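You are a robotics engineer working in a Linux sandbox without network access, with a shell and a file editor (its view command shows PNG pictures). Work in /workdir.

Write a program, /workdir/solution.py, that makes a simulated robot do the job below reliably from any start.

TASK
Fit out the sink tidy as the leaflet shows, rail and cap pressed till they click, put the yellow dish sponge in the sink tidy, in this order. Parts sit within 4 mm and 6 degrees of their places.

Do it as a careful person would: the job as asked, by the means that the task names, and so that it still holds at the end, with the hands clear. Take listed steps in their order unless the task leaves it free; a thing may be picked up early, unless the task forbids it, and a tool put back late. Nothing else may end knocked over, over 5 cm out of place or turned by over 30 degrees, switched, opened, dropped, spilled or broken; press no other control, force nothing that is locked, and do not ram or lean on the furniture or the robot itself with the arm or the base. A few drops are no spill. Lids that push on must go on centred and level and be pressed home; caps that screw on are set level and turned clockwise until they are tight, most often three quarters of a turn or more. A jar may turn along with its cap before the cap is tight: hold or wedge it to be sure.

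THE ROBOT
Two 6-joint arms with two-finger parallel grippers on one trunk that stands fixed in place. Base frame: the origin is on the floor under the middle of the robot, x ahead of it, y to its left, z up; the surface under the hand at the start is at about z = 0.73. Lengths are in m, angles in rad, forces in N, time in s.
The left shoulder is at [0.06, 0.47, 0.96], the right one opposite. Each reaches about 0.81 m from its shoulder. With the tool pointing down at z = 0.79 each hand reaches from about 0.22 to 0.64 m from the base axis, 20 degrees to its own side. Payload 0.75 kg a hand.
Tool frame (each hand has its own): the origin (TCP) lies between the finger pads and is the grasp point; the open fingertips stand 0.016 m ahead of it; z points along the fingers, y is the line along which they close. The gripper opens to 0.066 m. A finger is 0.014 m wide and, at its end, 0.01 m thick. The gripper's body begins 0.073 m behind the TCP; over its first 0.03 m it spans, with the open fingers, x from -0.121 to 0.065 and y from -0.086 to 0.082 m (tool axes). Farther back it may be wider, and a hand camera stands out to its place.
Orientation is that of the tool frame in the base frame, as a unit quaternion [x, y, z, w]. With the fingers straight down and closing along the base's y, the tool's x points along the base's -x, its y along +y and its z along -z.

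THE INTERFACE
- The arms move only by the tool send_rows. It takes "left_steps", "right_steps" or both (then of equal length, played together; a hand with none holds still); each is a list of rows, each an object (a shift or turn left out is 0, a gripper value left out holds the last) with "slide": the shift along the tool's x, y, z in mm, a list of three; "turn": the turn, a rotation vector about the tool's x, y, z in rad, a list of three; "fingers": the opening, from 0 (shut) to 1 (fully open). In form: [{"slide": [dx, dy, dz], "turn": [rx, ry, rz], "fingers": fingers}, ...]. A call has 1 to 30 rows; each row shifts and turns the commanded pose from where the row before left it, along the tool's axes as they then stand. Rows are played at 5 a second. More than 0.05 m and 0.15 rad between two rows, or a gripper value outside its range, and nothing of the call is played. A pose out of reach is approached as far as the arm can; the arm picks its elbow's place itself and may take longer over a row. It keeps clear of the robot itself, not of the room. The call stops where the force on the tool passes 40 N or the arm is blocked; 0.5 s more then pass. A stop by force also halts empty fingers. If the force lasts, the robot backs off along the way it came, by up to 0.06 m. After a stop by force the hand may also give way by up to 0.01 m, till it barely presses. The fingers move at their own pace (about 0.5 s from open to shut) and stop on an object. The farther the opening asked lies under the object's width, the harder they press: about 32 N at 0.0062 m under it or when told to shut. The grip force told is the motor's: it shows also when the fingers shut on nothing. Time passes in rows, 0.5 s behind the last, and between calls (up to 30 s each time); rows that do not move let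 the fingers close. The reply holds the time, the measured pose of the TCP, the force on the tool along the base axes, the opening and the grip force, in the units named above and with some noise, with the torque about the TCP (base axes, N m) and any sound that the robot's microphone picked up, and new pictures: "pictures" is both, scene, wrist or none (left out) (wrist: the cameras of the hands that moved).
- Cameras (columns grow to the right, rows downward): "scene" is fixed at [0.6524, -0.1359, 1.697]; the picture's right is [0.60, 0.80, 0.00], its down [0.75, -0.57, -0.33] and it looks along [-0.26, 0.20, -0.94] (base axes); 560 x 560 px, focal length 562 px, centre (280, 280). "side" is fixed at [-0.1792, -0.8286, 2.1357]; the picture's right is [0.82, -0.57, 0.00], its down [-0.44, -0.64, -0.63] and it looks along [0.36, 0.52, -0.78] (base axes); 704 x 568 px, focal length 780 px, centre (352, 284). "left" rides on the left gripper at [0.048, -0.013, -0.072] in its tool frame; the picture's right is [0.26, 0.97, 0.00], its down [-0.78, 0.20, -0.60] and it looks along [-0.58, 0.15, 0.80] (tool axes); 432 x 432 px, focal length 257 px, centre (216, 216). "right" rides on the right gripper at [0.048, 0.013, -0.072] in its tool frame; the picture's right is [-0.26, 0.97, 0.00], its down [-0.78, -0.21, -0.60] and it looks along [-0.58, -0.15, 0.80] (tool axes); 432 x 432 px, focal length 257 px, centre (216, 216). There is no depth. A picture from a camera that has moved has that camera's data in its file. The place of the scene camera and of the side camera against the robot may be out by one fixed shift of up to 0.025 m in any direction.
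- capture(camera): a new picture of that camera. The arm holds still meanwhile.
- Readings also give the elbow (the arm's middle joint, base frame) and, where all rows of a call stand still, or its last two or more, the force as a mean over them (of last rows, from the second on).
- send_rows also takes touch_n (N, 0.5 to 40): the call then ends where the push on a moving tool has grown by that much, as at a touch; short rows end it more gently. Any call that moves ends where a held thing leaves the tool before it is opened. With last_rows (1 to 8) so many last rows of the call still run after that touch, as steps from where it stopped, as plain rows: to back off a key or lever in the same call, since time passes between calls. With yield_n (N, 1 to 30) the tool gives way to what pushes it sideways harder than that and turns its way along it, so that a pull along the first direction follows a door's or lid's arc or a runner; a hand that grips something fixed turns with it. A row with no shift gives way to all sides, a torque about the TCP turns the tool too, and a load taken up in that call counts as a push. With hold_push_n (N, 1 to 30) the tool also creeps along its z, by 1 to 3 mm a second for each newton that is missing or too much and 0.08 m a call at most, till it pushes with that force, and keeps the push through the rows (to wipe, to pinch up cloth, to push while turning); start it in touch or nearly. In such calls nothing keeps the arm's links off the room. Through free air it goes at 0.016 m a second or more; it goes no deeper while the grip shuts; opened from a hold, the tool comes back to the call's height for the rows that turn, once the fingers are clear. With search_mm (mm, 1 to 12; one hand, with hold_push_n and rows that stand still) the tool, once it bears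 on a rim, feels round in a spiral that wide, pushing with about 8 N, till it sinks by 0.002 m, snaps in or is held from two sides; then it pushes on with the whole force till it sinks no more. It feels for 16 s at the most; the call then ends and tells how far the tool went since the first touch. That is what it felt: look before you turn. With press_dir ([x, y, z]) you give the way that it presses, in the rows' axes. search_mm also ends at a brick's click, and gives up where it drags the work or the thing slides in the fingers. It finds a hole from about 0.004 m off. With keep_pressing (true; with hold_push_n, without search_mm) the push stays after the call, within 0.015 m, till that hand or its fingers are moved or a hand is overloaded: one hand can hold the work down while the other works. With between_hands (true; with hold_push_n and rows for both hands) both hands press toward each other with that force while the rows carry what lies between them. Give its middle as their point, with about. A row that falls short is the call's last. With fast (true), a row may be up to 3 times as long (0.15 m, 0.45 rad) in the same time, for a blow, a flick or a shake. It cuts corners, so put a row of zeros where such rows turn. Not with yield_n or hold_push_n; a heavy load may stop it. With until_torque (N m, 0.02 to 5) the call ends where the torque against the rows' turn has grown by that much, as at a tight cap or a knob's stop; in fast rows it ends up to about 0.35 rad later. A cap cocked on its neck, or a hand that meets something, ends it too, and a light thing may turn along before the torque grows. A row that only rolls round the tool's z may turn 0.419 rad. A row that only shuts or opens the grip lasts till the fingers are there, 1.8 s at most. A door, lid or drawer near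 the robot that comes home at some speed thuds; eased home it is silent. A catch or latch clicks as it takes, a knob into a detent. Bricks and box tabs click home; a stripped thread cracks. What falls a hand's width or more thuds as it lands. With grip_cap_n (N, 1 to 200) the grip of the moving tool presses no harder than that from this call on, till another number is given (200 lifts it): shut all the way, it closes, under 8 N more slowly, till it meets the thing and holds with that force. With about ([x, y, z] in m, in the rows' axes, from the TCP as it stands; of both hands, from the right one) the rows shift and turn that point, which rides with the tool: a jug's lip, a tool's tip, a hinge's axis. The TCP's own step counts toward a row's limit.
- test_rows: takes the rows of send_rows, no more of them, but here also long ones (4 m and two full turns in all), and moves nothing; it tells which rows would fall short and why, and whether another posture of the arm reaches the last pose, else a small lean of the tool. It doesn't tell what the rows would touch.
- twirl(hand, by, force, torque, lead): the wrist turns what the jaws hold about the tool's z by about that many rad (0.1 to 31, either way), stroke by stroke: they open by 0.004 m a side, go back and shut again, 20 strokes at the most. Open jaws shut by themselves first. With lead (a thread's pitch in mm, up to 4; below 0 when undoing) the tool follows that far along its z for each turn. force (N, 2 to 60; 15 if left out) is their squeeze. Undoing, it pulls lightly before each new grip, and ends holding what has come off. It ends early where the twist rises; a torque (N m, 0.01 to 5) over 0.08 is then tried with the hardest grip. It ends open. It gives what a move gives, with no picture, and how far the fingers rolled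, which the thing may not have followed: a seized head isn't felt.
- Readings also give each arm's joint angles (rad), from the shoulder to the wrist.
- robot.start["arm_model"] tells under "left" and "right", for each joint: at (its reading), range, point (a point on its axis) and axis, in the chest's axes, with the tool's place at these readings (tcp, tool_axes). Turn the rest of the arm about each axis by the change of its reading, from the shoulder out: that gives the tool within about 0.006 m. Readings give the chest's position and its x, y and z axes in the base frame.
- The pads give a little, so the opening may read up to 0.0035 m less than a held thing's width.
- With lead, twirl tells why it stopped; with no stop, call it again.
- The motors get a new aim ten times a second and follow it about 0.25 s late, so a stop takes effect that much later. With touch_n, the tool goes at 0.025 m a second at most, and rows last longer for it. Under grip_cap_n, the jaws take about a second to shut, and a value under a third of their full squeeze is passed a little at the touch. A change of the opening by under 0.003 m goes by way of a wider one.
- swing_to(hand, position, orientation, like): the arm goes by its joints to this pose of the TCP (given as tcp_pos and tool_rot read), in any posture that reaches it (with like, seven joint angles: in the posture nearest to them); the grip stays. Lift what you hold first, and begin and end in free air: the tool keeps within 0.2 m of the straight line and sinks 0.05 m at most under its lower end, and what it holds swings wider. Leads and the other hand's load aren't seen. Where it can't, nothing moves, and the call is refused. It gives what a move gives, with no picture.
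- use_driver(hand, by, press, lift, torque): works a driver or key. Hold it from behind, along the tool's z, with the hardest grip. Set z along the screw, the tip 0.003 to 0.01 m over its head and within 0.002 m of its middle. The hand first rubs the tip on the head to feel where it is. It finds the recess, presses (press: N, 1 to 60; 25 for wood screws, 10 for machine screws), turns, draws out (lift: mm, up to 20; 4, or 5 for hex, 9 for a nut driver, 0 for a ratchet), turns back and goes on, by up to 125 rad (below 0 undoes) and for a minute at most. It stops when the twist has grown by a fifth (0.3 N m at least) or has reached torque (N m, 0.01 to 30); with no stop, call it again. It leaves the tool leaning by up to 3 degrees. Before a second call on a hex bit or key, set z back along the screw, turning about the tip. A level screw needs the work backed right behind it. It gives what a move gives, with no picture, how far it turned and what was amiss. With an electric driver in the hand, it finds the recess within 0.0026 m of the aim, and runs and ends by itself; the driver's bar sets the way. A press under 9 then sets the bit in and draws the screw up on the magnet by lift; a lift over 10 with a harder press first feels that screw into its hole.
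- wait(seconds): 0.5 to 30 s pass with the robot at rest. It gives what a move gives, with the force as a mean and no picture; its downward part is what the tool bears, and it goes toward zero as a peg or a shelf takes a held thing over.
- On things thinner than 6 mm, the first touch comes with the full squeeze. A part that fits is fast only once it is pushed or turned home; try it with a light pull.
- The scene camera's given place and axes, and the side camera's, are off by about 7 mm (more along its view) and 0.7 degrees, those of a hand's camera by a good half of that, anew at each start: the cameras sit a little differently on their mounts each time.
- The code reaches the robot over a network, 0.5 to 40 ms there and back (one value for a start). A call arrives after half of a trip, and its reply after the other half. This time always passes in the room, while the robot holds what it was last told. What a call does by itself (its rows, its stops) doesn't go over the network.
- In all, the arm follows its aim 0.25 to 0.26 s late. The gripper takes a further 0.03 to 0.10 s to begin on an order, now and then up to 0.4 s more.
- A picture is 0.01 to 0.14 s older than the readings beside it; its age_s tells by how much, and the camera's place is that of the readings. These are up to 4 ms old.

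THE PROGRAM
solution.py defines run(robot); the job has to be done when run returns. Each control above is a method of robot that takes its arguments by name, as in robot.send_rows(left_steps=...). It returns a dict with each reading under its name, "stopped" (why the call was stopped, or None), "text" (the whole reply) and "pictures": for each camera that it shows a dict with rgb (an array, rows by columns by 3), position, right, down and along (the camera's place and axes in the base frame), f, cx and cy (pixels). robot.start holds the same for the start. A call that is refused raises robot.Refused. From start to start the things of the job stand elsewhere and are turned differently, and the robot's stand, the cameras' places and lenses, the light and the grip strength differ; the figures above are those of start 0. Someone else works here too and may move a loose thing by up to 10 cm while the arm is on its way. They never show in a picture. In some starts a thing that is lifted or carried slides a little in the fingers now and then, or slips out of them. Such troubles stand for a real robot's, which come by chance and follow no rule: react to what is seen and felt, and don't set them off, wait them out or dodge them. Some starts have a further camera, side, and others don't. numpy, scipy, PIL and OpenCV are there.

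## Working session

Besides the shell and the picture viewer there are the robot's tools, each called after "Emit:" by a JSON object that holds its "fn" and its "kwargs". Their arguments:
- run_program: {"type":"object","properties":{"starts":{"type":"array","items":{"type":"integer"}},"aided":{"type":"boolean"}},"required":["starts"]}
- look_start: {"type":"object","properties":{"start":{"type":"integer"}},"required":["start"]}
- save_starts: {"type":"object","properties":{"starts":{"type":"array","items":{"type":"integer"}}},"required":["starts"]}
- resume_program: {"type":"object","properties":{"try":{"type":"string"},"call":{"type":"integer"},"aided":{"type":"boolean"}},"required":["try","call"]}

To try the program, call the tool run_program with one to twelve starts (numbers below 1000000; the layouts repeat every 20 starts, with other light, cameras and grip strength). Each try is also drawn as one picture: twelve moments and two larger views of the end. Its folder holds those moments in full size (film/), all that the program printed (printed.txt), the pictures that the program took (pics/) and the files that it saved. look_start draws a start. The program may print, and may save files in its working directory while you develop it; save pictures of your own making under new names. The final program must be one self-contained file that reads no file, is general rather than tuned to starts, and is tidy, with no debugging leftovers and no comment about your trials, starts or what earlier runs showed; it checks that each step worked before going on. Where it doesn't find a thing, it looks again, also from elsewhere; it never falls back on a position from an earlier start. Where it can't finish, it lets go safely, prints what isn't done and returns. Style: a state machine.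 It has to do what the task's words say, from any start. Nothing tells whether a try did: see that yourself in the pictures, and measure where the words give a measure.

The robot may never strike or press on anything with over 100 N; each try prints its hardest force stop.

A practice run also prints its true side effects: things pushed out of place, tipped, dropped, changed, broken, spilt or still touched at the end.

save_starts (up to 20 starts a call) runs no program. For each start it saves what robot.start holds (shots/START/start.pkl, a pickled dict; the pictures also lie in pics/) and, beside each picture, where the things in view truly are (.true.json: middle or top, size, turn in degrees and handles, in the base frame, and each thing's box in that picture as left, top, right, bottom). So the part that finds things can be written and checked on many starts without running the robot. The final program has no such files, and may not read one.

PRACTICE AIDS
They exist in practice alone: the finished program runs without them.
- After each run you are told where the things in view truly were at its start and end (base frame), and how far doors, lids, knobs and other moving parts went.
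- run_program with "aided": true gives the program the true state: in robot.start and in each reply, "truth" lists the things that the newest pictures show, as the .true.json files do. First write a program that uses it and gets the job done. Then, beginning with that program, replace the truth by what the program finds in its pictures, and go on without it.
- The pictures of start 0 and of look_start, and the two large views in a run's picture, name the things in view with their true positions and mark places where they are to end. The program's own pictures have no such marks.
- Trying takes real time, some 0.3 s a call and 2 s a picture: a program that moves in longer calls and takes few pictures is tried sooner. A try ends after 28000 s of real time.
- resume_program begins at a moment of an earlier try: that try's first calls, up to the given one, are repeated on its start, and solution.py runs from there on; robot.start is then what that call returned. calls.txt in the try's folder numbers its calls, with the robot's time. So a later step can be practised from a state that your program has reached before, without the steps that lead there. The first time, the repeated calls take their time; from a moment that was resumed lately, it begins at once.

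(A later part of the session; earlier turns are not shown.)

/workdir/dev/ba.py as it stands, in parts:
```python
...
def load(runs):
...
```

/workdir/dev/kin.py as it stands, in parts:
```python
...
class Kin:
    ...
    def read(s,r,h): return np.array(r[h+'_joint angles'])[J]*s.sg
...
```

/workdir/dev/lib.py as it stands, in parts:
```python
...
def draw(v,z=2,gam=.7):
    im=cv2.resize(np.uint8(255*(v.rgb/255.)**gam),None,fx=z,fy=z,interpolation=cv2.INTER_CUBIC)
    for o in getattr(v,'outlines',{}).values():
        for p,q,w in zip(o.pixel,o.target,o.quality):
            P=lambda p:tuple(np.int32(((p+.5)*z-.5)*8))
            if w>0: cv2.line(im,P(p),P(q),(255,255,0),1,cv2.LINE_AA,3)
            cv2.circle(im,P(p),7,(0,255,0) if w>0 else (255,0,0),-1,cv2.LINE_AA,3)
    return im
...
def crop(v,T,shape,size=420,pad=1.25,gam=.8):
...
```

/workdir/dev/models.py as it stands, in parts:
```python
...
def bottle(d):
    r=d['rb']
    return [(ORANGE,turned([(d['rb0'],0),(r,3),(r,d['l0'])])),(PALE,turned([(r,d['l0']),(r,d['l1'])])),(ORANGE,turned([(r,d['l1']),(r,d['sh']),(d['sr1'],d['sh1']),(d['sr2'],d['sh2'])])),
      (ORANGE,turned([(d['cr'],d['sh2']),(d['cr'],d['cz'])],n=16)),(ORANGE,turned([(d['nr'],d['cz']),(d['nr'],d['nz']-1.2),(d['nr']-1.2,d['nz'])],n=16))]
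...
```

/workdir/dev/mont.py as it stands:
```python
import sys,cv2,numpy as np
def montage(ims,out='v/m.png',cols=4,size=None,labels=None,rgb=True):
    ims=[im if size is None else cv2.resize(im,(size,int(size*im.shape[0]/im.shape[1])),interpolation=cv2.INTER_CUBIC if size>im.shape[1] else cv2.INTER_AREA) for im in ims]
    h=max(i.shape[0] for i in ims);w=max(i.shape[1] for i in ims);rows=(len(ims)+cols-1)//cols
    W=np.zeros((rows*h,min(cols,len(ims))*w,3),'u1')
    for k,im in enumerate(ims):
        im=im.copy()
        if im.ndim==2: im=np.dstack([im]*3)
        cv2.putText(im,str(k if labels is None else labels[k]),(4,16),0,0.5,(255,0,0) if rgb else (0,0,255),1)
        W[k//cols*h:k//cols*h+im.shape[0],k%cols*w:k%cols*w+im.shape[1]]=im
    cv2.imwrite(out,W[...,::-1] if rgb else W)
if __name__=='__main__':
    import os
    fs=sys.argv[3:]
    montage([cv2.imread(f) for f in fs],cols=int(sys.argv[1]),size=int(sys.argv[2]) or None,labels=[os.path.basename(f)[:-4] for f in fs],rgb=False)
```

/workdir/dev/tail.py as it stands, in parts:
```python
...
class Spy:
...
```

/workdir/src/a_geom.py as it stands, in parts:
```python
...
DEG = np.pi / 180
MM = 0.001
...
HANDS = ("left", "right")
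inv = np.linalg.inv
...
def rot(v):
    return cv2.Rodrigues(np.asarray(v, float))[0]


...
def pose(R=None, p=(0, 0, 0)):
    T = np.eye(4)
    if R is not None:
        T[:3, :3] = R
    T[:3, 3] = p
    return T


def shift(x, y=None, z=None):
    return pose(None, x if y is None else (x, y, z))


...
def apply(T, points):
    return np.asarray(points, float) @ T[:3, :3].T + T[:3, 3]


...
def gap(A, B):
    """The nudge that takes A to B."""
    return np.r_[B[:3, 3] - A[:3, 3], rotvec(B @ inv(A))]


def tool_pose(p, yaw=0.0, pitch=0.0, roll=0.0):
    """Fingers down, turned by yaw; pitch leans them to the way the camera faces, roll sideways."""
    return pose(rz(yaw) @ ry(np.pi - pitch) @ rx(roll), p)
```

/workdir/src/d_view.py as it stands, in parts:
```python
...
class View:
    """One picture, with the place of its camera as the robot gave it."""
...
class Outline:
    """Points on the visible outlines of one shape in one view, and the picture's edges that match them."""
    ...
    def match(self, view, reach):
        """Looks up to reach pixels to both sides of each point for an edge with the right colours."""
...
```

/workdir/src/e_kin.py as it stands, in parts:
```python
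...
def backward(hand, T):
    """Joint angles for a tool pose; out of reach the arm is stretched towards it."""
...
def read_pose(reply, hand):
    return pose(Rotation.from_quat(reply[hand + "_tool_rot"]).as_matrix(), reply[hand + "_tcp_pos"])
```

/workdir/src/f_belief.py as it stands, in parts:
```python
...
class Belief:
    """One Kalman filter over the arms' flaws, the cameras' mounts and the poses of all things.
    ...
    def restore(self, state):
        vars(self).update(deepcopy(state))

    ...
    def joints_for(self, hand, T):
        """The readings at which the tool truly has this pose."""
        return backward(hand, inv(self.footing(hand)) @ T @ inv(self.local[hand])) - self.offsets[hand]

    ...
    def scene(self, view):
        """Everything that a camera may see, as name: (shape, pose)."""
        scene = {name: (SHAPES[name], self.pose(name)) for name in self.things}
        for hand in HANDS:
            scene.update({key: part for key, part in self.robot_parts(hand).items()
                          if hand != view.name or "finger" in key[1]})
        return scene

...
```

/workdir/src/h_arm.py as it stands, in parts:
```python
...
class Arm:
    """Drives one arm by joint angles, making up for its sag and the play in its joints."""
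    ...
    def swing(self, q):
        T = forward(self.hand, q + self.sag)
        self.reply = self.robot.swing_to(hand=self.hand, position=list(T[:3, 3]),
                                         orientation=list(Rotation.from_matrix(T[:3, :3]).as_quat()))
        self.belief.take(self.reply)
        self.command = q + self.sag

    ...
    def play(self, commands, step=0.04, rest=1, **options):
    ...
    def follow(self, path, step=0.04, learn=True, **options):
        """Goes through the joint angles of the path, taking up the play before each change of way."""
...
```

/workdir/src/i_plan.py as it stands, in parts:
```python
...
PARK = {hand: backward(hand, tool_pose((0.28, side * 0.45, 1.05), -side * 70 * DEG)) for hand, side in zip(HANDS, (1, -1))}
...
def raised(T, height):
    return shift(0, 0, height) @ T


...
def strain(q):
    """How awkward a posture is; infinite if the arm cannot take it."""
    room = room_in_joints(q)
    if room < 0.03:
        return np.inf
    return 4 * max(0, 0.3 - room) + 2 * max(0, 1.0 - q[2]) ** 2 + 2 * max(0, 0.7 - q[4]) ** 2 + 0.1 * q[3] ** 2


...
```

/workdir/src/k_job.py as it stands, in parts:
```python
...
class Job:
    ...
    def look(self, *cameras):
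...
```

```bash
cd /workdir && cut -c1-190 runs/013_start0/log.txt
```

```text
0 0s STATE survey None None
5 4s   look#0 scene left right grid [-2.6 -0.3 0.3] 0 bottle [-2.7 -0.6 0.7] 0 brush [-2.0 -0.4 -0.0] 0 rail [-2.1 -0.4 -0.1] -0 cap [-3.2 -0.5 0.5] 0 block [-2.2 -0.5 -0.1] -0
5 4s STATE choose None None
5 4s direct grid 0.85 left
5 4s STATE approach grid left
9 19s   support tidy 151/92 block 77/87 rail 52/98 sponge 15/100 grid 977/100 bottle 42/97 brush 18/100 cap 13/84
9 19s   look#1 left scene grid [-3.3 -1.0 0.2] 0
9 19s STATE take grid left
9 19s settle [1.1 -0.2 -3.3 0.5 0.2 -0.4]
10 22s settle [-1.6 -0.6 -1.4 1.1 0.8 0.0]
12 23s   support tidy 1/0 grid 661/99
12 23s   look#2 left grid [-3.5 -0.9 0.2] 0
13 26s settle [0.5 0.3 0.2 -0.1 0.0 -0.2]
14 26s   support grid 579/99
14 26s   look#3 left grid [-3.4 -0.7 0.2] 0
14 26s before shut [0.7 2.4 0.1 -0.1 0.1 -0.0]
15 27s width 11.20
15 27s STATE lift grid left
18 30s   support tidy 109/96 block 77/88 rail 52/98 sponge 15/100 grid 777/95 bottle 41/97 brush 17/100 cap 13/84
18 30s   look#4 left scene grid [-4.0 -0.6 -0.2] 0
18 30s STATE carry grid left
19 35s STATE watch grid left
21 35s   support tidy 183/80 block 77/88 rail 53/98 sponge 22/100 grid 785/97 bottle 42/97 brush 15/100 cap 13/84
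21 35s   look#5 left scene grid [-4.5 -1.4 0.5] -0
21 35s viewpoint 2.40 [0.339 -0.072 0.886]
22 42s STATE aim grid left
24 42s   support tidy 257/89 block 56/100 grid 918/98
24 42s   look#6 left right grid [-3.2 -0.1 -0.4] -0
24 42s aim [3.9 -3.3 51.0 -0.4 -1.0 -0.0] doubt 0.20
24 42s settle [-3.9 3.3 -4.8 1.0 2.5 0.1]
25 45s settle [-1.0 -0.6 -0.3 0.1 0.3 -0.6]
26 46s settle [1.3 -1.0 0.2 -0.4 -1.0 -0.6]
27 47s settle [0.0 -1.3 0.0 -1.0 0.2 0.8]
30 49s   support tidy 307/93 block 55/100 grid 930/99
30 49s   look#7 left right grid [-3.3 -0.3 0.0] 0
30 49s aim [-0.7 -2.3 43.4 0.0 0.1 0.2] doubt 0.18
30 49s settle [0.7 2.3 -5.1 -0.0 -0.3 -0.6]
31 51s settle [-2.1 1.0 -0.5 -0.0 1.1 0.1]
32 53s settle [0.5 0.1 0.1 -0.5 -0.5 0.0]
34 53s   support tidy 349/85 block 55/100 grid 924/97
34 53s   look#8 left right grid [-4.1 -0.3 -0.1] -0
34 53s aimed [-0.4 -2.1 35.3 0.2 -0.0 -0.0]
34 53s STATE insert grid left
35 56s insert 23.00 [0.0 0.5 23.1 0.4 -0.1 -0.0]
37 56s   support tidy 327/94 block 55/100 grid 904/98
37 56s   look#9 left right grid [-4.0 0.0 -0.7] -0
37 56s    seen [-0.3 -1.7 23.7 0.4 -0.1 -0.1]
38 60s insert 0.00 [-0.4 0.6 0.9 0.1 -0.1 -0.2]
40 60s   support tidy 303/96 block 56/100 grid 917/99
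40 60s   look#10 left right grid [-3.3 0.3 0.1] -0
40 60s    seen [-0.5 -1.6 1.5 0.0 -0.2 -0.2]
40 60s STATE press grid left
41 62s press 3 [-1.2 2.6 -0.1 0.5 0.2 0.0] [-2.99, 3.31, 3.43]
42 63s eased [-1.4 2.5 0.0 0.5 0.3 0.2]
42 63s STATE release grid left
44 67s STATE check grid left
47 67s   support tidy 470/95 block 133/93 rail 53/98 sponge 22/100 grid 1393/98 bottle 42/97 brush 16/100
47 67s   look#11 scene left right grid [-4.1 -0.1 -0.2] 0
47 67s RESULT grid [-1.5 0.1 1.2 -0.0 0.1 0.2]
47 67s STATE choose grid left
47 67s direct rail 2.25 right
47 67s STATE approach rail right
52 79s   support tidy 186/95 block 151/92 rail 151/86 sponge 22/100 grid 342/93 bottle 141/87 brush 15/100 cap 13/84
52 79s   look#12 right scene rail [-2.9 1.1 -0.2] -0
52 79s STATE take rail right
52 79s settle [-2.4 1.0 -3.0 0.7 1.4 2.1]
53 81s settle [1.2 0.8 1.1 -0.2 -0.4 -0.4]
55 83s   support tidy 33/93 block 100/90 rail 139/87 grid 30/80 bottle 105/85
55 83s   look#13 right rail [-2.5 0.6 -0.2] -0
56 86s settle [-1.6 1.0 -1.1 -0.4 -0.3 0.1]
57 87s settle [-0.3 0.1 0.6 0.1 -0.2 0.4]
58 87s   support tidy 24/87 block 116/95 rail 177/89 grid 25/76 bottle 94/98
58 87s   look#14 right rail [-2.3 0.2 -0.1] -0
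58 87s before shut [-0.2 -1.8 0.8 -0.0 -0.0 0.2]
59 88s width 13.70
59 88s STATE lift rail right
62 91s   support tidy 186/96 block 126/95 rail 189/86 sponge 22/100 grid 330/99 bottle 151/80 brush 14/100 cap 13/84
62 91s   look#15 right scene rail [-1.1 -0.0 0.5] 0
62 91s STATE carry rail right
63 97s STATE watch rail right
65 97s   support tidy 78/92 block 77/100 rail 204/80 sponge 22/100 grid 182/100 bottle 41/97 brush 14/100
65 97s   look#16 right scene rail [-4.2 -0.5 -0.6] 0
65 97s viewpoint 1.16 [0.454 0.196 0.856]
66 103s STATE aim rail right
68 103s   support tidy 185/83 block 29/100 rail 240/77 grid 657/97 cap 8/37
68 103s   look#17 left right rail [-3.1 -0.5 -0.1] 0
68 103s aim [-4.9 2.9 45.1 0.2 0.5 0.0] doubt 0.44
68 103s settle [4.9 -2.9 -1.9 -0.6 -1.3 -0.1]
69 106s settle [0.5 -0.2 -0.5 0.3 0.4 -0.8]
70 107s settle [-0.7 -0.8 -0.2 -0.1 0.5 0.2]
71 108s settle [3.5 0.9 0.2 0.8 -1.4 -0.8]
74 110s   support tidy 209/83 block 29/93 rail 255/73 grid 643/97 cap 8/37
74 110s   look#18 left right rail [-3.2 0.2 -0.3] 0
74 110s aim [4.4 4.7 46.9 0.3 -0.8 0.2] doubt 0.42
74 110s settle [-4.4 -4.7 -7.7 -0.8 2.0 -0.5]
75 113s settle [-2.0 -1.8 -0.9 0.1 0.6 0.2]
76 114s settle [0.1 -0.1 1.7 0.4 -0.3 -0.3]
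77 116s settle [0.7 0.8 2.4 0.9 -0.9 -0.1]
80 117s   support tidy 178/81 block 28/100 rail 258/76 grid 722/96 cap 8/50
80 117s   look#19 left right rail [-2.8 -0.2 -0.4] 0
80 117s aimed [-0.2 0.9 32.8 -0.1 0.3 0.2]
80 117s STATE insert rail right
81 120s insert 22.00 [3.0 2.7 32.1 0.7 -0.5 -0.3]
83 120s   support tidy 193/80 block 27/100 rail 256/76 grid 707/97 cap 8/62
83 120s   look#20 left right rail [-3.5 0.7 -0.4] -0
83 120s    seen [3.8 3.1 31.7 0.2 -0.5 -0.2]
84 125s insert 0.00 [12.4 9.4 32.5 2.7 -1.9 -0.9]
86 125s   support tidy 203/80 block 23/100 rail 307/35 grid 649/96 cap 8/62
86 125s   refind rail 0 304 0.36
86 125s   refind rail 0.10 279 0.55
86 125s   look#21 left right rail [-3.0 1.6 0.1] -0
86 125s    seen [6.9 6.9 31.2 0.1 0.7 -0.1]
86 125s STATE press rail right
87 130s press 5 [0.6 -2.6 29.5 -1.3 -1.5 1.2] [7.85, 10.54, 5.35]
88 131s press 10 [-0.9 -5.4 27.6 -2.9 -3.2 2.6] [2.97, 7.21, 10.55]
89 133s press 15 [-0.9 -8.0 26.6 -3.9 -4.6 3.6] [4.69, 11.98, 17.54]
90 135s press 20 [1.7 -48.9 -23.3 -10.6 -4.1 5.5] [1.12, 4.37, 8.79]
91 138s press 25 [28.1 -44.0 -28.5 -8.3 -8.0 5.1] [-9.01, -11.4, 32.81]
92 140s press 30 [30.9 -44.2 -30.9 -8.7 -9.4 6.0] [-3.64, -5.07, 37.68]
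93 141s STOPPED stopped in row 3 (right hand): the force on the tool passed its limit at 40 N (the readings are from after the stop); the commanded pose is now the measured one
93 141s eased [30.3 -44.4 -31.0 -8.7 -9.3 6.1]
93 141s STATE release rail right
95 144s STATE check rail right
98 144s   support tidy 261/78 block 106/96 rail 238/36 grid 1163/97 bottle 25/100 brush 14/100 cap 8/75
98 144s   refind rail 0 239 0.34
98 144s   refind rail 0.10 250 0.28
98 144s   look#22 scene left right rail [-10.5 9.4 -8.2] -8
98 144s RESULT rail [0.0 0.0 0.0 -0.0 0.0 0.0]
98 144s STATE choose rail right
98 144s direct bottle 0.05 right
98 144s STATE approach bottle right
103 159s   support tidy 182/90 block 134/100 rail 63/52 sponge 22/100 grid 337/100 bottle 125/96 brush 28/100 cap 27/92
103 159s   refind rail 0 59 0.66
103 159s   refind rail 0.10 63 0.75
103 159s   look#23 right scene bottle [-3.1 1.2 0.7] 0
103 159s STATE take bottle right
103 159s settle [-3.5 -4.8 -5.0 -0.6 3.7 1.5]
104 162s settle [1.5 -0.5 0.3 -0.4 0.0 -0.2]
106 164s   support tidy 37/97 block 45/100 bottle 162/89 brush 10/100
106 164s   look#24 right bottle [-2.9 1.3 0.7] 0
107 166s settle [-0.1 -0.2 0.2 0.5 0.3 -1.0]
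108 166s   support tidy 14/92 block 7/100 bottle 219/80
108 166s   look#25 right bottle [-2.9 1.4 0.7] 0
108 166s before shut [-0.3 -1.0 0.0 0.2 0.0 -0.8]
109 168s width 49.90
109 168s STATE lift bottle right
112 171s   support tidy 160/95 block 98/100 rail 58/67 sponge 22/100 grid 276/100 bottle 214/68 brush 26/100 cap 7/85
112 171s   look#26 right scene bottle [-2.6 1.2 0.3] 0
112 171s STATE carry bottle right
113 176s STATE watch bottle right
115 176s   support tidy 204/86 block 113/100 rail 154/68 sponge 22/100 grid 211/98 bottle 228/80 brush 14/100 cap 6/100
115 176s   look#27 right scene bottle [-3.8 0.1 0.4] 0
115 176s viewpoint 5.54 [0.241 0.002 0.880]
116 186s STATE aim bottle right
118 186s   support tidy 343/89 block 90/100 rail 195/67 grid 468/97 bottle 272/79
118 186s   look#28 left right bottle [-4.2 0.9 0.1] 0
118 186s aim [-1.1 -0.2 44.8 0.4 0.3 -0.2] doubt 0.13
118 186s settle [1.1 0.2 -0.5 -1.1 -0.9 0.4]
119 189s settle [1.1 1.2 0.7 0.5 -0.7 0.2]
120 191s settle [-1.8 -0.5 0.2 -0.2 1.1 0.1]
121 192s settle [-0.5 0.6 0.4 0.1 0.2 -0.2]
123 192s   support tidy 341/90 block 92/100 rail 196/69 grid 474/97 bottle 276/79 cap 8/100
123 192s   look#29 left right bottle [-4.2 0.5 -0.1] 0
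123 192s aim [1.4 -0.2 43.6 -0.1 -0.0 -0.1] doubt 0.13
123 192s settle [-1.4 0.2 -4.5 0.3 0.1 0.2]
124 195s settle [0.5 -0.4 -0.4 0.6 -0.2 0.1]
126 195s   support tidy 347/89 block 87/100 rail 232/63 grid 480/96 bottle 272/85 cap 8/100
126 195s   look#30 left right bottle [-4.0 0.5 -0.2] 0
126 195s aimed [0.5 0.7 36.6 -0.3 0.1 -0.1]
126 195s STATE insert bottle right
127 198s insert 24.00 [-1.9 1.8 24.9 0.1 0.4 -0.2]
129 198s   support tidy 341/84 block 83/100 rail 259/62 grid 486/96 bottle 275/86 cap 10/100
129 198s   look#31 left right bottle [-4.4 0.7 0.3] 0
129 198s    seen [-1.1 2.0 25.0 0.1 0.4 -0.2]
130 202s insert 0.00 [-1.2 1.7 2.3 0.1 0.3 -0.3]
132 202s   support tidy 314/80 block 81/100 rail 239/56 grid 510/98 bottle 277/72 cap 11/100
132 202s   refind rail 0 237 0.58
132 202s   refind rail 0.10 239 0.62
132 202s   look#32 left right bottle [-3.8 0.6 -0.5] 0
132 202s    seen [-0.6 2.0 2.2 0.1 0.3 -0.4]
132 202s STATE press bottle right
133 207s press 3 [-1.4 1.4 2.2 0.1 0.3 -0.2] [1.74, 3.19, 6.21]
134 208s eased [-2.1 0.8 3.2 -0.2 0.5 -0.2]
134 208s STATE release bottle right
136 212s STATE check bottle right
139 212s   support tidy 391/82 block 183/100 rail 312/58 sponge 22/95 grid 801/98 bottle 191/81 brush 14/100 cap 19/94
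139 212s   refind rail 0 309 0.38
139 212s   refind rail 0.10 316 0.83
139 212s   look#33 scene left right bottle [-4.8 0.8 0.7] 0
139 212s RESULT bottle [-1.5 1.0 2.4 -0.2 0.4 -0.3]
139 212s STATE choose bottle right
139 212s direct cap 0.57 right
139 212s STATE approach cap right
144 232s   support tidy 106/87 block 162/100 rail 59/89 sponge 22/100 grid 268/99 bottle 40/87 brush 14/100 cap 40/100
144 232s   look#34 right scene bottle [-4.8 0.9 0.7] 0 cap [-4.4 1.5 0.3] 0
144 232s STATE take cap right
144 232s settle [-3.2 -1.0 -3.4 -3.1 0.6 -1.5]
145 235s settle [-0.1 1.6 0.6 0.2 -0.8 -0.2]
147 236s   support block 76/100 cap 53/98
147 236s   look#35 right bottle [-5.7 0.8 0.7] 0 cap [-3.9 1.5 0.3] 0
148 239s settle [1.1 -0.9 0.3 -0.1 -0.4 1.1]
149 240s settle [1.3 0.4 0.7 0.5 -0.8 1.1]
150 241s settle [0.7 0.2 -0.1 0.2 -0.4 -0.1]
151 241s   support block 42/100 cap 66/92
151 241s   look#36 right bottle [-5.8 0.7 0.7] 0 cap [-3.8 1.6 0.4] 0
151 241s before shut [0.8 0.1 -0.5 0.1 -0.2 -0.2]
152 243s width 26.70
152 243s STATE lift cap right
155 246s   support tidy 107/86 block 146/100 rail 61/90 sponge 22/100 grid 271/100 bottle 39/89 brush 14/100 cap 47/100
155 246s   look#37 right scene bottle [-5.2 0.9 0.6] 0 cap [-2.7 2.2 -0.2] 0
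155 246s STATE carry cap right
156 251s STATE watch cap right
158 251s   support tidy 203/84 block 104/100 rail 42/92 sponge 22/100 grid 484/97 bottle 103/77 brush 14/100 cap 47/89
158 251s   look#38 right scene bottle [-4.8 1.5 0.7] 0 cap [-4.5 1.2 -0.2] 0
158 251s viewpoint 1.47 [0.5 0.1 0.9]
159 257s STATE aim cap right
161 257s   support tidy 254/91 block 77/100 rail 116/78 grid 343/94 bottle 133/78 brush 14/100 cap 56/87
161 257s   look#39 left right bottle [-4.8 1.5 0.6] 0 cap [-4.5 1.2 0.1] 0
161 257s aim [-1.5 0.6 19.9 0.6 -2.0 -0.3] doubt 0.21
161 257s settle [1.5 -0.6 1.0 -1.5 5.2 0.8]
162 260s settle [1.7 1.2 0.6 0.3 0.2 0.8]
163 261s settle [0.3 -0.1 0.6 -0.0 0.2 0.7]
165 261s   support tidy 248/91 block 74/97 rail 110/76 grid 352/95 bottle 131/80 brush 13/92 cap 57/82
165 261s   look#40 left right bottle [-4.8 1.6 0.5] 0 cap [-4.8 1.8 0.3] 0
165 261s aim [-0.2 0.1 21.0 0.0 -0.4 -0.3] doubt 0.20
165 261s settle [0.2 -0.1 -4.5 -0.0 1.0 0.8]
166 264s settle [-0.2 -0.4 -1.0 -0.9 1.3 -0.5]
167 265s settle [0.5 0.3 0.7 1.0 0.2 -0.6]
168 266s settle [1.3 -0.6 0.4 0.1 -1.0 -0.3]
171 268s   support tidy 248/92 block 74/98 rail 115/80 grid 348/93 bottle 128/81 brush 13/92 cap 58/89
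171 268s   look#41 left right bottle [-4.9 1.6 0.5] 0 cap [-4.1 1.1 -0.1] 0
171 268s aimed [0.3 0.3 11.7 0.0 0.5 0.1]
171 268s STATE insert cap right
172 271s insert 1.50 [1.1 0.1 3.1 0.1 0.0 0.2]
174 271s   support tidy 252/93 block 74/95 rail 113/74 grid 326/91 bottle 128/77 brush 10/100 cap 59/50
174 271s   refind cap 0 59 0.51
174 271s   refind cap 0.10 57 0.51
174 271s   look#42 left right bottle [-4.5 1.6 -0.5] 0 cap [-4.6 1.8 0.3] 0
174 271s    seen [0.5 0.1 3.1 0.1 0.1 0.0]
175 274s insert 0.00 [1.0 0.9 2.2 0.2 -0.2 0.0]
177 274s   support tidy 249/94 block 76/94 rail 111/81 grid 323/92 bottle 136/77 brush 9/100 cap 57/52
177 274s   refind cap 0 58 0.53
177 274s   refind cap 0.10 58 0.55
177 274s   look#43 left right bottle [-4.1 1.9 -0.5] 0 cap [-4.0 1.3 0.1] 0
177 274s    seen [0.8 0.2 1.9 0.0 0.0 -0.1]
177 274s STATE press cap right
178 278s press 5 [-0.0 0.1 1.5 -0.0 0.2 -0.1] [5.63, 8.06, 8.22]
179 279s TEXT heard: snap
179 279s press 10 [-0.6 -0.0 0.5 0.0 0.1 0.3] [1.2, 2.49, 11.15]
180 281s press 15 [-0.6 0.0 0.5 -0.1 0.0 0.4] [-5.5, -5.91, 15.05]
181 282s press 20 [-0.7 -0.1 0.2 -0.3 -0.1 0.5] [-3.32, -3.44, 20.32]
182 283s press 25 [-0.5 0.1 -0.7 -0.3 -0.1 0.5] [-0.99, -0.49, 24.55]
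183 285s press 30 [-0.2 0.1 -4.1 -0.3 -0.2 0.5] [2.71, 3.6, 27.05]
184 288s eased [-0.6 -0.6 -3.3 -0.3 0.0 0.5]
184 288s STATE release cap right
186 291s STATE check cap right
189 291s   support tidy 318/86 block 181/97 rail 148/78 grid 517/97 bottle 144/77 brush 32/100 cap 69/75
189 291s   look#44 scene left right bottle [-5.0 0.9 0.4] 0 cap [-4.4 0.8 -0.6] 0
189 291s RESULT cap [0.3 -0.0 0.3 0.8 -0.5 0.3]
189 291s STATE choose cap right
189 291s direct brush 0.00 right
189 291s STATE approach brush right
194 302s   support tidy 103/86 block 131/100 rail 60/88 sponge 22/100 grid 274/99 bottle 39/87 brush 43/100 cap 14/71
194 302s   look#45 right scene brush [-3.7 1.7 -0.0] 0
194 302s STATE take brush right
194 302s settle [-6.0 -3.7 -4.3 0.0 2.2 -2.2]
195 304s settle [-5.5 -1.9 -3.1 -0.1 2.0 -0.8]
198 307s   support block 8/100 brush 60/100
198 307s   look#46 right brush [-3.7 1.6 -0.0] 0
199 310s settle [-0.3 -0.7 -0.0 -0.4 0.4 1.6]
200 311s settle [0.6 0.8 -0.1 0.3 -0.7 1.2]
201 312s settle [-1.0 -0.4 -0.2 -0.3 0.7 0.1]
202 312s   support brush 82/100
202 312s   look#47 right brush [-3.7 1.6 -0.0] 0
202 312s before shut [-0.5 -0.6 -0.1 -0.1 0.2 -0.4]
203 314s width 36.50
203 314s STATE lift brush right
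206 317s   support tidy 102/86 block 113/100 rail 61/88 sponge 22/100 grid 272/99 bottle 38/86 brush 76/69 cap 14/85
206 317s   look#48 right scene brush [-4.4 0.7 -0.4] 0
206 317s STATE carry brush right
206 317s tight route -0.01
208 329s STATE watch brush right
210 329s   support tidy 240/87 block 102/100 rail 186/78 sponge 22/100 grid 289/99 bottle 49/83 brush 55/63 cap 47/82
210 329s   look#49 right scene brush [-3.3 0.9 -0.0] 0
210 329s viewpoint 5.50 [0.353 0.119 0.870]
211 339s STATE aim brush right
213 339s   support tidy 395/86 block 45/100 rail 259/77 grid 439/91 bottle 55/76 brush 80/68 cap 44/70
213 339s   look#50 left right brush [-3.9 0.6 0.1] 0
213 339s aim [-2.6 2.6 41.6 0.5 0.8 1.0] doubt 0.22
213 339s settle [2.6 -2.6 1.4 -1.4 -2.1 -2.5]
214 344s settle [5.3 -0.1 2.1 -0.4 -3.4 1.1]
215 345s settle [-1.3 0.7 0.9 0.3 0.2 0.7]
216 346s settle [-0.7 -0.5 -0.3 -0.3 0.1 0.6]
219 348s   support tidy 370/89 block 47/100 rail 262/75 grid 458/90 bottle 50/80 brush 76/69 cap 50/70
219 348s   look#51 left right brush [-3.9 0.8 -0.1] 0
219 348s aim [-0.2 -1.8 43.4 -0.4 0.2 -0.1] doubt 0.21
219 348s settle [0.2 1.8 -4.4 0.9 -0.5 0.4]
220 352s settle [-0.9 -1.7 -2.5 -0.8 0.7 -0.4]
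221 353s settle [-1.3 -2.1 -0.9 -1.2 0.9 -0.4]
222 354s settle [1.0 1.2 0.5 0.8 -0.4 -0.6]
225 355s   support tidy 388/89 block 44/100 rail 254/77 grid 453/96 bottle 52/88 brush 81/71 cap 50/68
225 355s   look#52 left right brush [-4.6 0.6 0.0] 0
225 355s aimed [0.3 1.4 35.6 0.2 0.0 -0.2]
225 355s STATE insert brush right
226 360s insert 24.00 [-1.0 0.6 24.6 -0.1 0.3 0.1]
228 360s   support tidy 364/85 block 44/100 rail 235/77 grid 422/89 bottle 60/83 brush 86/74 cap 57/68
228 360s   look#53 left right brush [-3.9 1.5 0.1] 0
228 360s    seen [0.3 0.0 24.6 -0.0 0.0 -0.0]
229 364s insert 0.00 [0.1 0.7 2.7 0.0 0.0 0.0]
231 364s   support tidy 377/84 block 39/100 rail 170/76 grid 398/88 bottle 90/84 brush 88/56 cap 38/65
231 364s   refind brush 0 88 0.56
231 364s   refind brush 0.10 87 0.60
231 364s   look#54 left right brush [-3.9 0.9 0.5] 0
231 364s    seen [0.6 0.4 3.1 -0.0 -0.3 0.2]
231 364s STATE press brush right
232 368s press 3 [0.3 0.5 2.8 -0.1 -0.3 0.2] [-0.3, -0.52, 3.46]
233 370s eased [-1.2 -2.0 3.3 -0.5 0.1 0.2]
233 370s STATE release brush right
235 373s STATE check brush right
238 373s   support tidy 456/86 block 129/100 rail 315/77 sponge 22/95 grid 671/96 bottle 153/81 brush 63/96 cap 68/80
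238 373s   look#55 scene left right brush [-4.5 1.2 0.3] 0
238 373s RESULT brush [-1.7 -2.1 2.8 0.1 0.4 -0.1]
238 373s STATE choose brush right
238 373s direct sponge inf None
238 373s STATE give_up sponge None
238 373s END real 404s
```

View /workdir/runs/013_start0/film.png

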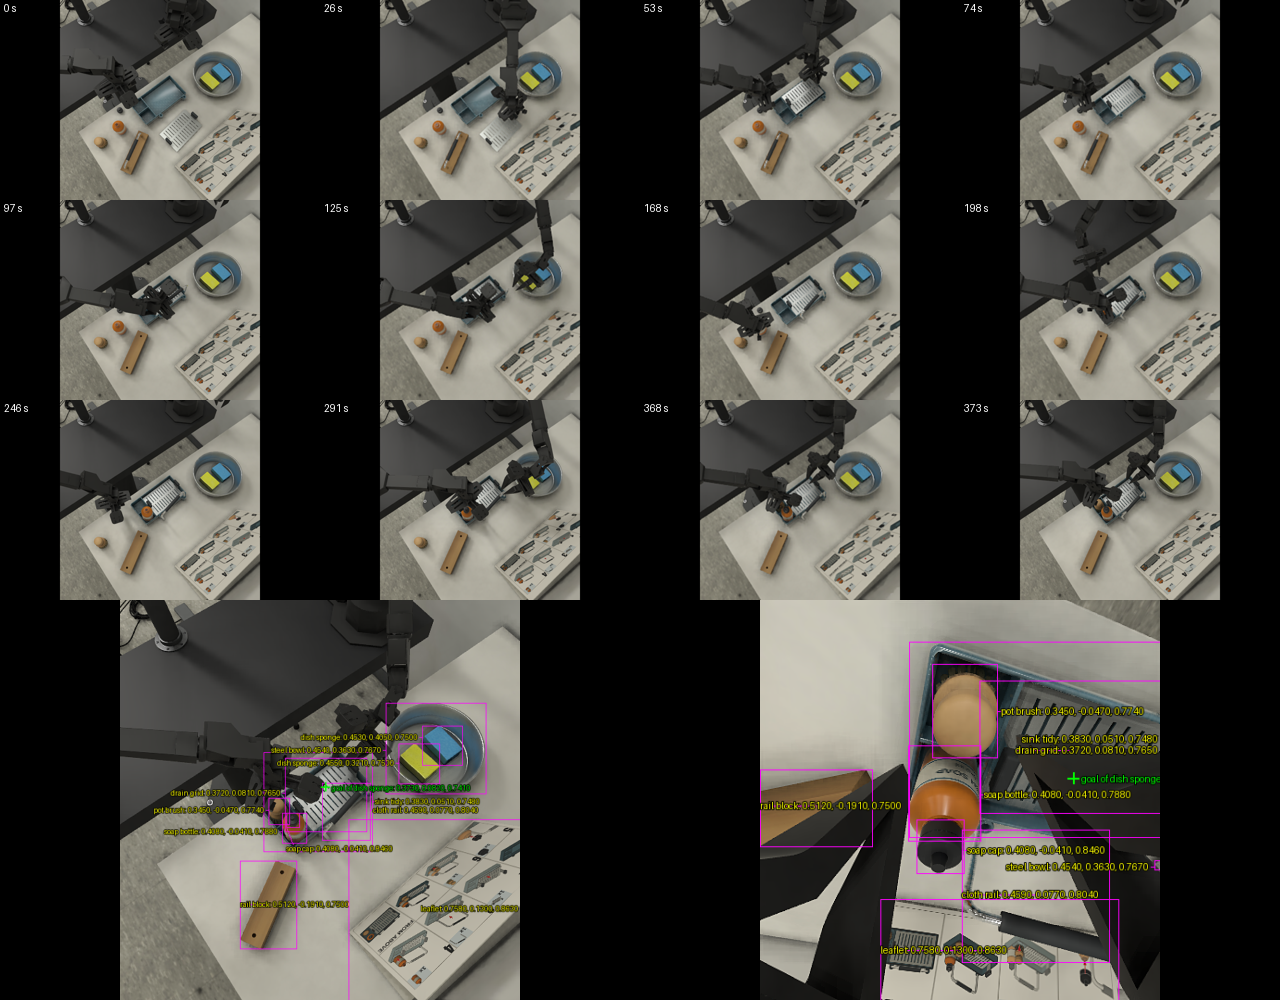

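```bash
cd /workdir && cat >> dev/lib.py <<'E'
def rundir(r): return sorted(glob.glob('/workdir/runs/%s*'%r))[0]
def load_look(r,k,when='after'):
    d=pickle.load(open(rundir(r)+'/look%03d.pkl'%k,'rb'));B=Belief.__new__(Belief);B.restore(d[when]);V=[]
    for x in d['views']:
        v=View.__new__(View);vars(v).update(x);V.append(v)
        if when=='before': v.T=B.pose(v.name+' camera')
    return B,V,d
def outlines(B,v,names=None,reach=2.5):
    sc=B.scene(v);v.outlines={}
    for k in names or [n for n in B.things if n not in('stand','leaflet')]:
        o=Outline(v,list(sc.values()),list(sc).index(k))
        if len(o.pixel)>5: v.outlines[k]=o.match(v,reach)
def zoom(v,p,r,size=400,gam=.8,dots=True):
    class S: middle=np.zeros(3);radius=r
    if not dots:
        keep=getattr(v,'outlines',{});v.outlines={};im=crop(v,shift(p),S,size,1,gam);v.outlines=keep;return im
    return crop(v,shift(p),S,size,1,gam)
E
cat > dev/l1.py <<'E'
# l1.py run look[,look] [size]: whole pictures with outlines
exec(open("/workdir/dev/lib.py").read())
ims=[];lab=[]
for k in map(int,sys.argv[2].split(',')):
    B,V,d=load_look(sys.argv[1],k)
    for v in V:
        if len(sys.argv)>4 and v.name[0] not in sys.argv[4]: continue
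        outlines(B,v);ims.append(draw(v,2));lab.append('%d %s'%(k,v.name))
size=int(sys.argv[3]) if len(sys.argv)>3 else 800
montage(ims,cols=max(2,1700//size),size=size,labels=lab)
E
./py dev/l1.py 013 19,20
```

```text
(no output)
```

View /workdir/v/m.png

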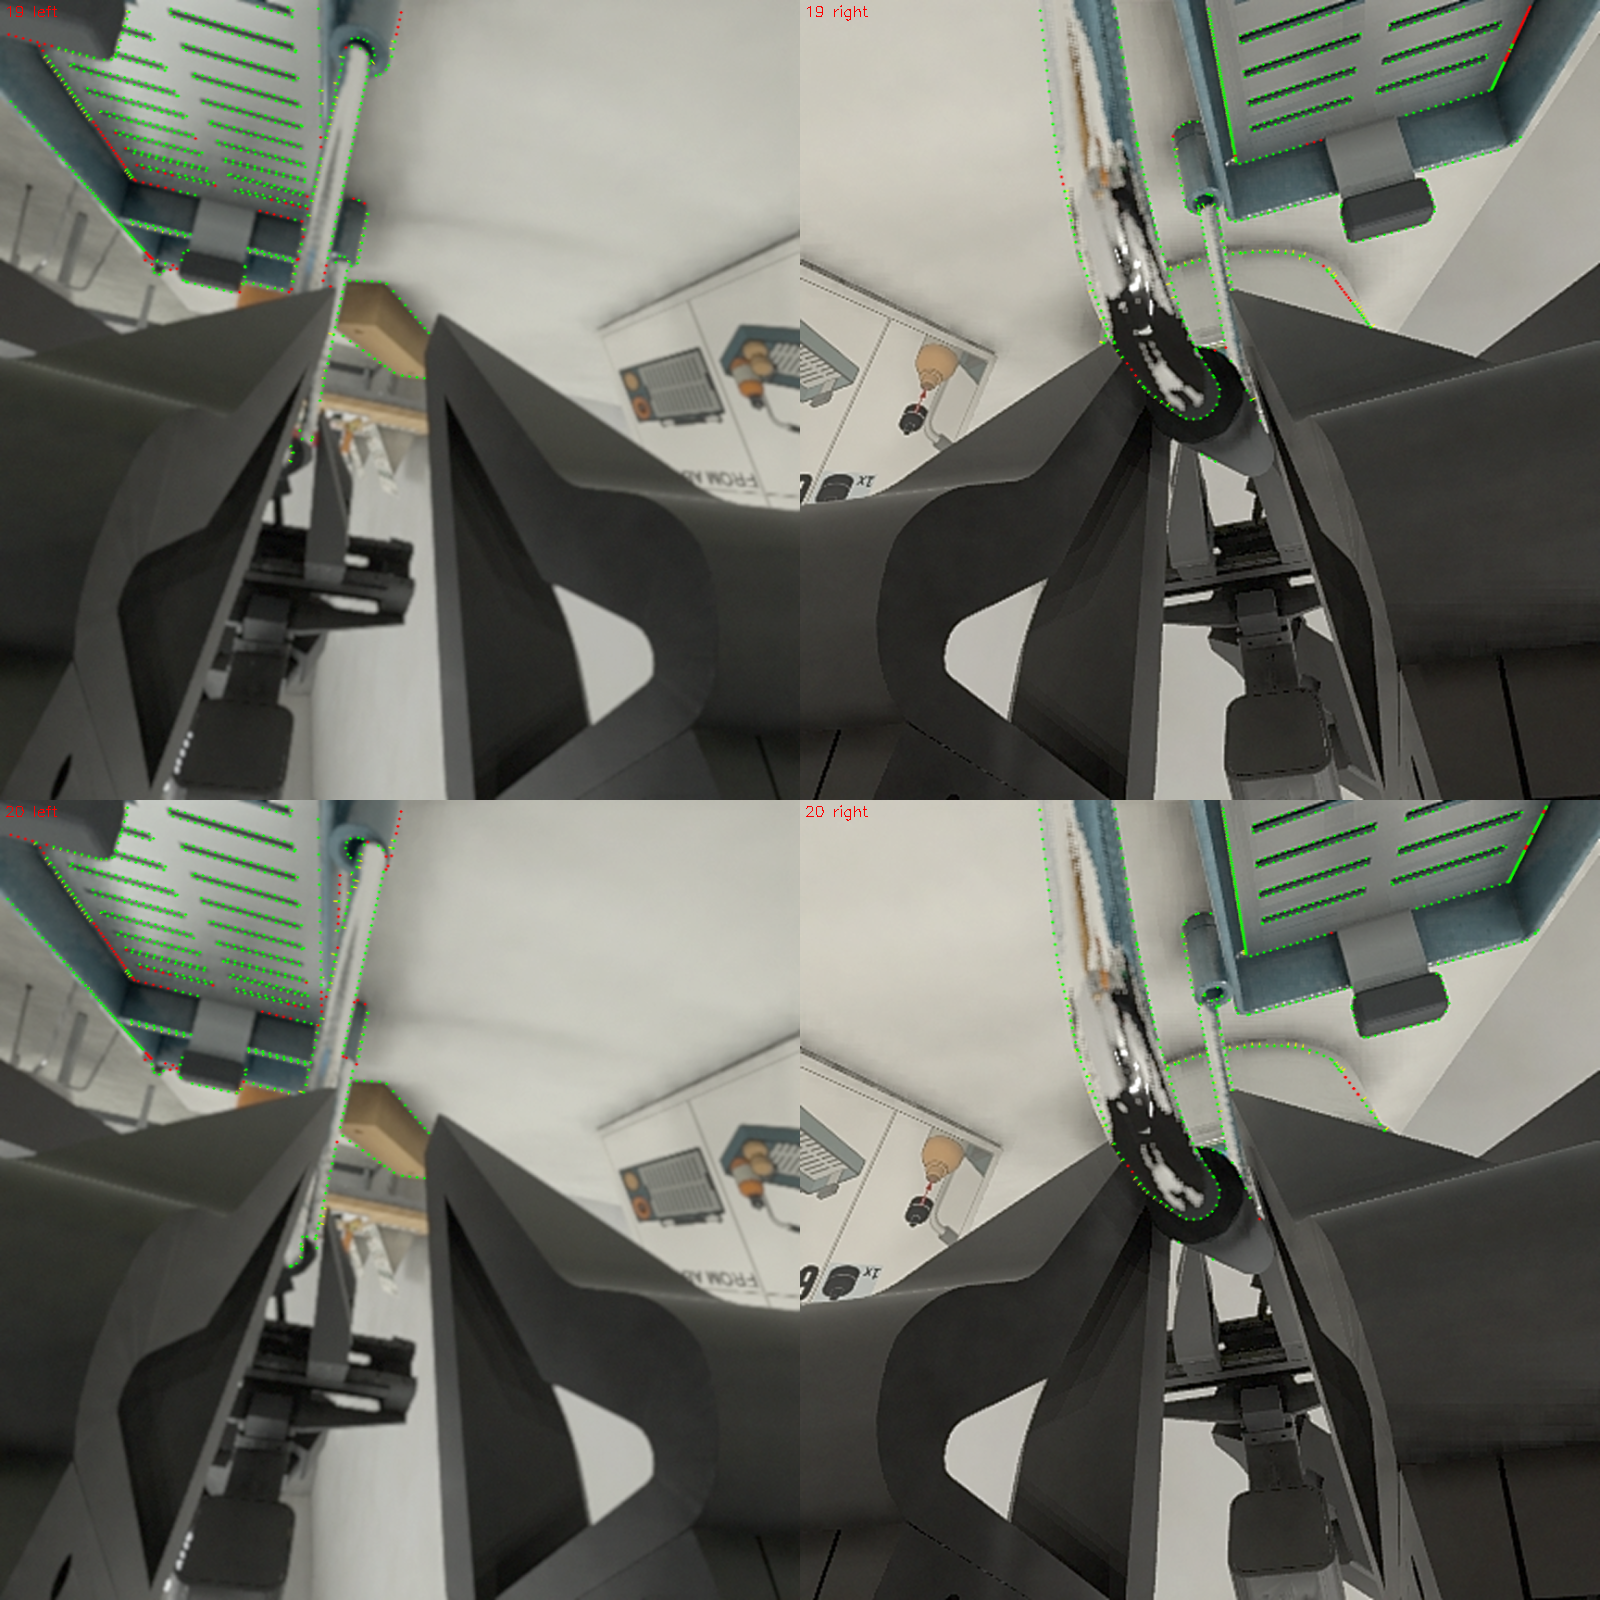

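```bash
cd /workdir && cat > dev/c1.py <<'E'
# c1.py run hand from to: commanded vs measured joints
exec(open("/workdir/dev/lib.py").read())
np.set_printoptions(precision=1,suppress=True,linewidth=200)
C=pickle.load(open(rundir(sys.argv[1])+'/calls.pkl','rb'));h=sys.argv[2];cmd=None;last=None
for n,(k,kw,r) in enumerate(C,1):
    if k=='swing_to' and kw['hand']==h: cmd=pose(Rotation.from_quat(kw['orientation']).as_matrix(),kw['position'])
    if k=='send_rows' and h+'_steps' in kw:
        for row in kw[h+'_steps']: cmd=cmd@pose(rot(row.get('turn',[0,0,0])),np.array(row.get('slide',[0,0,0]))*MM)
        if r['stopped']: cmd=read_pose(r,h)
        q=backward(h,read_pose(r,h));c=backward(h,cmd)
        if int(sys.argv[3])<=n<=int(sys.argv[4]): print(n,len(kw[h+'_steps']),'dt %.1f'%(r['time_s']-t),'dcmd',(c-last[0])*1e3,'dq',(q-last[1])*1e3,'q-c',(q-c)*1e3,q if n==int(sys.argv[3]) else '')
        last=c,q
    t=r.get('time_s',t if n>1 else 0)
E
./py dev/c1.py 013 right 63 84; ./py dev/c1.py 013 right 207 229; python3 -c "
import pickle
C=pickle.load(open('runs/013_start0/calls.pkl','rb'));print(C[178][2]['text']);print(C[178][2].keys())"
```

```text
63 21 dt 6.1 dcmd [ 530.    59.4  -51.9  -22.6 -628.3  816.7] dq [ 531.9   32.7  -60.9  -14.2 -620.2  823.6] q-c [ 1.1  9.4 14.5 -0.7 -1.8 -0.2] [ 0.8  0.9  0.9  0.6  0.9 -1.2]
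69 4 dt 2.9 dcmd [ -5.8  12.3 -24.7 -11.8  -0.7  -2.6] dq [ -3.2  12.2 -14.9 -10.4   3.5  -4. ] q-c [ 3.7  9.3 24.3  0.6  2.4 -1.6] 
70 4 dt 1.3 dcmd [-1.1 -2.9 12.   7.4 -3.2  7.5] dq [-0.2  0.6  2.5  1.9 -7.7  1.6] q-c [ 4.6 12.9 14.8 -4.9 -2.1 -7.5] 
71 4 dt 1.3 dcmd [ 1.1 -8.5  0.1  1.4  7.7 -4.9] dq [-0.2 -0.2 -0.7  0.9 15.8  3.3] q-c [ 3.3 21.1 13.9 -5.4  6.   0.8] 
72 4 dt 1.4 dcmd [ -0.1   9.2 -11.5  -3.2 -14.8  -0.6] dq [  0.3   1.8 -14.4  -5.3 -12.4   1.9] q-c [ 3.7 13.7 11.1 -7.4  8.4  3.2] 
75 4 dt 3.0 dcmd [-1.7 14.7 14.4  7.5 -8.9 -8.9] dq [ -0.5  11.   14.9   9.  -15.   -8.7] q-c [ 4.9 10.  11.5 -6.   2.2  3.5] 
76 4 dt 1.3 dcmd [ -0.6 -22.2  12.4   5.8   0.   -6.5] dq [ -1.3   1.1  11.4   8.   -2.2 -10.6] q-c [ 4.2 33.4 10.6 -3.8 -0.  -0.5] 
77 4 dt 1.4 dcmd [ 2.7 -7.   5.1 -0.9 -3.5  4.5] dq [-0.4  0.8  1.4 -0.9  1.1  2.8] q-c [ 1.1 41.2  6.8 -3.7  4.6 -2.2] 
78 4 dt 1.3 dcmd [ 1.4 -7.8  3.5  0.5  0.  -3.6] dq [ 0.1 -6.4  3.9  0.4  0.5 -0.8] q-c [-0.2 42.5  7.2 -3.9  5.   0.5] 
81 8 dt 3.5 dcmd [  1.6  29.1  15.6  11.1 -27.3 -19.6] dq [  0.6  -1.4  11.2  10.8 -27.8 -13.6] q-c [-1.3 12.1  2.7 -4.3  4.5  6.5] 
84 14 dt 4.7 dcmd [ -2.8  28.4  24.1  37.1 -43.7 -49.5] dq [ -5.4   0.5  21.1  50.8 -55.4 -56.1] q-c [ -3.9 -15.9  -0.2   9.4  -7.2   0. ] 
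207 30 dt 10.4 dcmd [  468.4   332.3  -987.3    19.6   673.6 -1178. ] dq [  471.5   311.7 -1001.1     5.1   685.1 -1175.4] q-c [  6.8 -13.6   3.7  -7.4  -2.8   2.6] [ 1.   0.6  1.  -0.   1.6  0.3]
208 8 dt 2.1 dcmd [   2.    96.8  300.3    0.2 -397.1    7.3] dq [   2.1  103.9  285.4    0.3 -394.9    2.4] q-c [  6.8  -6.6 -11.3  -7.3  -0.6  -2.3] 
214 4 dt 4.2 dcmd [  3.6 -18.9   1.5  -2.3   9.3  23.5] dq [-1.5  3.8  6.   2.7  6.2 22.8] q-c [ 1.8 16.1 -6.8 -2.3 -3.7 -2.9] 
215 4 dt 1.3 dcmd [  2.3  -4.8 -17.9 -20.9  -5.4   2.2] dq [  0.3  -1.4  -4.8 -24.8  -3.4   6.8] q-c [-0.2 19.5  6.4 -6.2 -1.7  1.6] 
216 4 dt 1.3 dcmd [ 1.8 -3.3  9.6  6.9  4.1 -9.4] dq [ 0.6 -2.9 -2.2  3.4  2.6 -0.7] q-c [-1.5 19.9 -5.4 -9.7 -3.2 10.3] 
217 4 dt 1.3 dcmd [ 0.1  8.   4.2 -4.5 -2.8 -2.8] dq [ 0.1 -2.2  7.3 -0.7  0.5  0.4] q-c [-1.4  9.7 -2.3 -5.9  0.1 13.4] 
220 4 dt 4.0 dcmd [ -0.1  20.2   3.6   2.8 -21.7  -3. ] dq [  1.1   5.8   1.9  -0.2 -20.5  -4.8] q-c [-0.3 -4.7 -4.  -9.   1.3 11.6] 
221 4 dt 1.3 dcmd [-6.   5.9  3.9  0.1 -2.5  5.9] dq [-0.3  3.1  3.6  0.2 -9.5 -0.2] q-c [ 5.5 -7.5 -4.3 -8.8 -5.7  5.6] 
222 4 dt 1.3 dcmd [ 1.   2.2  0.8 -0.4 10.2  1.8] dq [ 0.3  4.   1.3 -0.2 10.4 -1.5] q-c [ 4.8 -5.7 -3.9 -8.7 -5.6  2.2] 
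223 4 dt 1.3 dcmd [ -1.2 -17.9 -12.    0.7  -7.5   3.1] dq [-0.  -1.   0.1  2.6 -8.7  3.5] q-c [ 5.9 11.2  8.2 -6.7 -6.8  2.7] 
226 9 dt 4.3 dcmd [  3.4  32.2  26.7  -3.4 -27.5  -7.9] dq [ -0.4  17.5   7.5   2.2 -19.2  -5.2] q-c [  2.1  -3.4 -11.1  -1.1   1.5   5.3] 
229 11 dt 4.1 dcmd [  2.2  39.5  13.4   3.2 -51.1   3.2] dq [  0.7  35.6  12.8  -1.9 -49.9   2.5] q-c [  0.6  -7.3 -11.6  -6.3   2.7   4.5] 
time_s: 279.4
left_tcp_pos: [0.4605, 0.1148, 0.9434]
left_tool_rot: [0.741, 0.557, -0.292, 0.233]
left_wrist_force: [-2.9, 1.4, 1.8]
left_mean force: [-2.86, 1.14, 1.21]
left_torque: [0.07, 0.03, 0.05]
left_width: 0.0204
left_gripper_force: 0.1
left_joint angles: [0.469, 0.539, 0.0, 1.37, 0.822, 1.182, -1.691]
left_elbow: [0.2433, 0.3771, 1.1878]
right_tcp_pos: [0.4069, -0.039, 0.8544]
right_tool_rot: [-0.057, 0.998, -0.011, -0.008]
right_wrist_force: [0.7, 2.0, 11.6]
right_mean force: [1.2, 2.49, 11.15]
right_torque: [0.13, 0.13, 0.05]
right_width: 0.0267
right_gripper_force: 32.1
right_joint angles: [0.894, 0.85, 0.0, 0.918, -0.003, 1.4, 0.78]
right_elbow: [0.228, -0.2634, 1.1119]
right joints allow a turn about the tool's z of: [2.269, -3.84]
chest position: [-0.0004, 0.0001, 0.9599]
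chest axes: [[1.0, 0.0, 0.0002], [0.0, 1.0, 0.0], [-0.0002, 0.0, 1.0]]
heard: snap
stops so far: 1, the hardest at 40 N
dict_keys(['stopped', 'text', 'time_s', 'left_tcp_pos', 'left_tool_rot', 'left_wrist_force', 'left_mean force', 'left_torque', 'left_width', 'left_gripper_force', 'left_joint angles', 'left_elbow', 'right_tcp_pos', 'right_tool_rot', 'right_wrist_force', 'right_mean force', 'right_torque', 'right_width', 'right_gripper_force', 'right_joint angles', 'right_elbow', "right joints allow a turn about the tool's z of", 'chest position', 'chest axes', 'heard', 'stops so far', 'truth'])
```

```bash
cd /workdir
cat > dev/x1.py <<'E'
def run(robot):
    spy=Spy(robot);B=Belief(robot.start);arms={h:Arm(spy,B,h) for h in HANDS};rng=np.random.default_rng(1);out=[]
    for h in HANDS: arms[h].swing(PARK[h])
    PL=np.array([.005,.013,.009,.003,.003,.0035])
    for h,s in(('left',1),('right',-1)):
        a=arms[h]
        for x,y,yaw,pitch,roll in((.45,.0,0,30,0),(.35,.05,-50,0,0),(.42,-.05,-90,10,-20),(.3,.3,0,0,0)):
            T=tool_pose((x,s*y,.9),s*yaw*DEG,pitch*DEG,s*roll*DEG);foot=inv(T)[:3,:3]@[0,0,-.11]
            if strain(B.joints_for(h,T))>5: continue
            for var in (0,1,2,0,1,2):
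                a.follow([B.joints_for(h,raised(T,.08))]);T2=shift(*rng.normal(0,.003,2),0)@T
                a.follow([B.joints_for(h,raised(T2,.036))],rest=2);e=[]
                for z in np.arange(.032,-.001,-.004):
                    G=raised(T,z);q=B.joints_for(h,G);way=np.clip((q-a.q)/.0015,-1,1);q0=a.q
                    c=q+a.sag+way*PL
                    if var==2: a.play([c-[0,.008*way[1],0,0,0,0],c],rest=1)
                    else: a.play([c],rest=1)
                    m=abs(way)==1
                    a.sag[m]+=((1,.6,.6)[var]*(c-way*PL-a.q-a.sag))[m]
                    e.append(np.r_[apply(a.pose,foot)-apply(G,foot),gap(G,a.pose)[5]*.075]/MM)
                out.append((h,x,var,np.array(e)))
        a.follow([B.joints_for(h,raised(T,.12)),PARK[h]])
    pickle.dump(out,open('out.pkl','wb'));pickle.dump(spy.calls,open('calls.pkl','wb'))
E
./build dev dev/x1.py
```

```text
1551 lines
```

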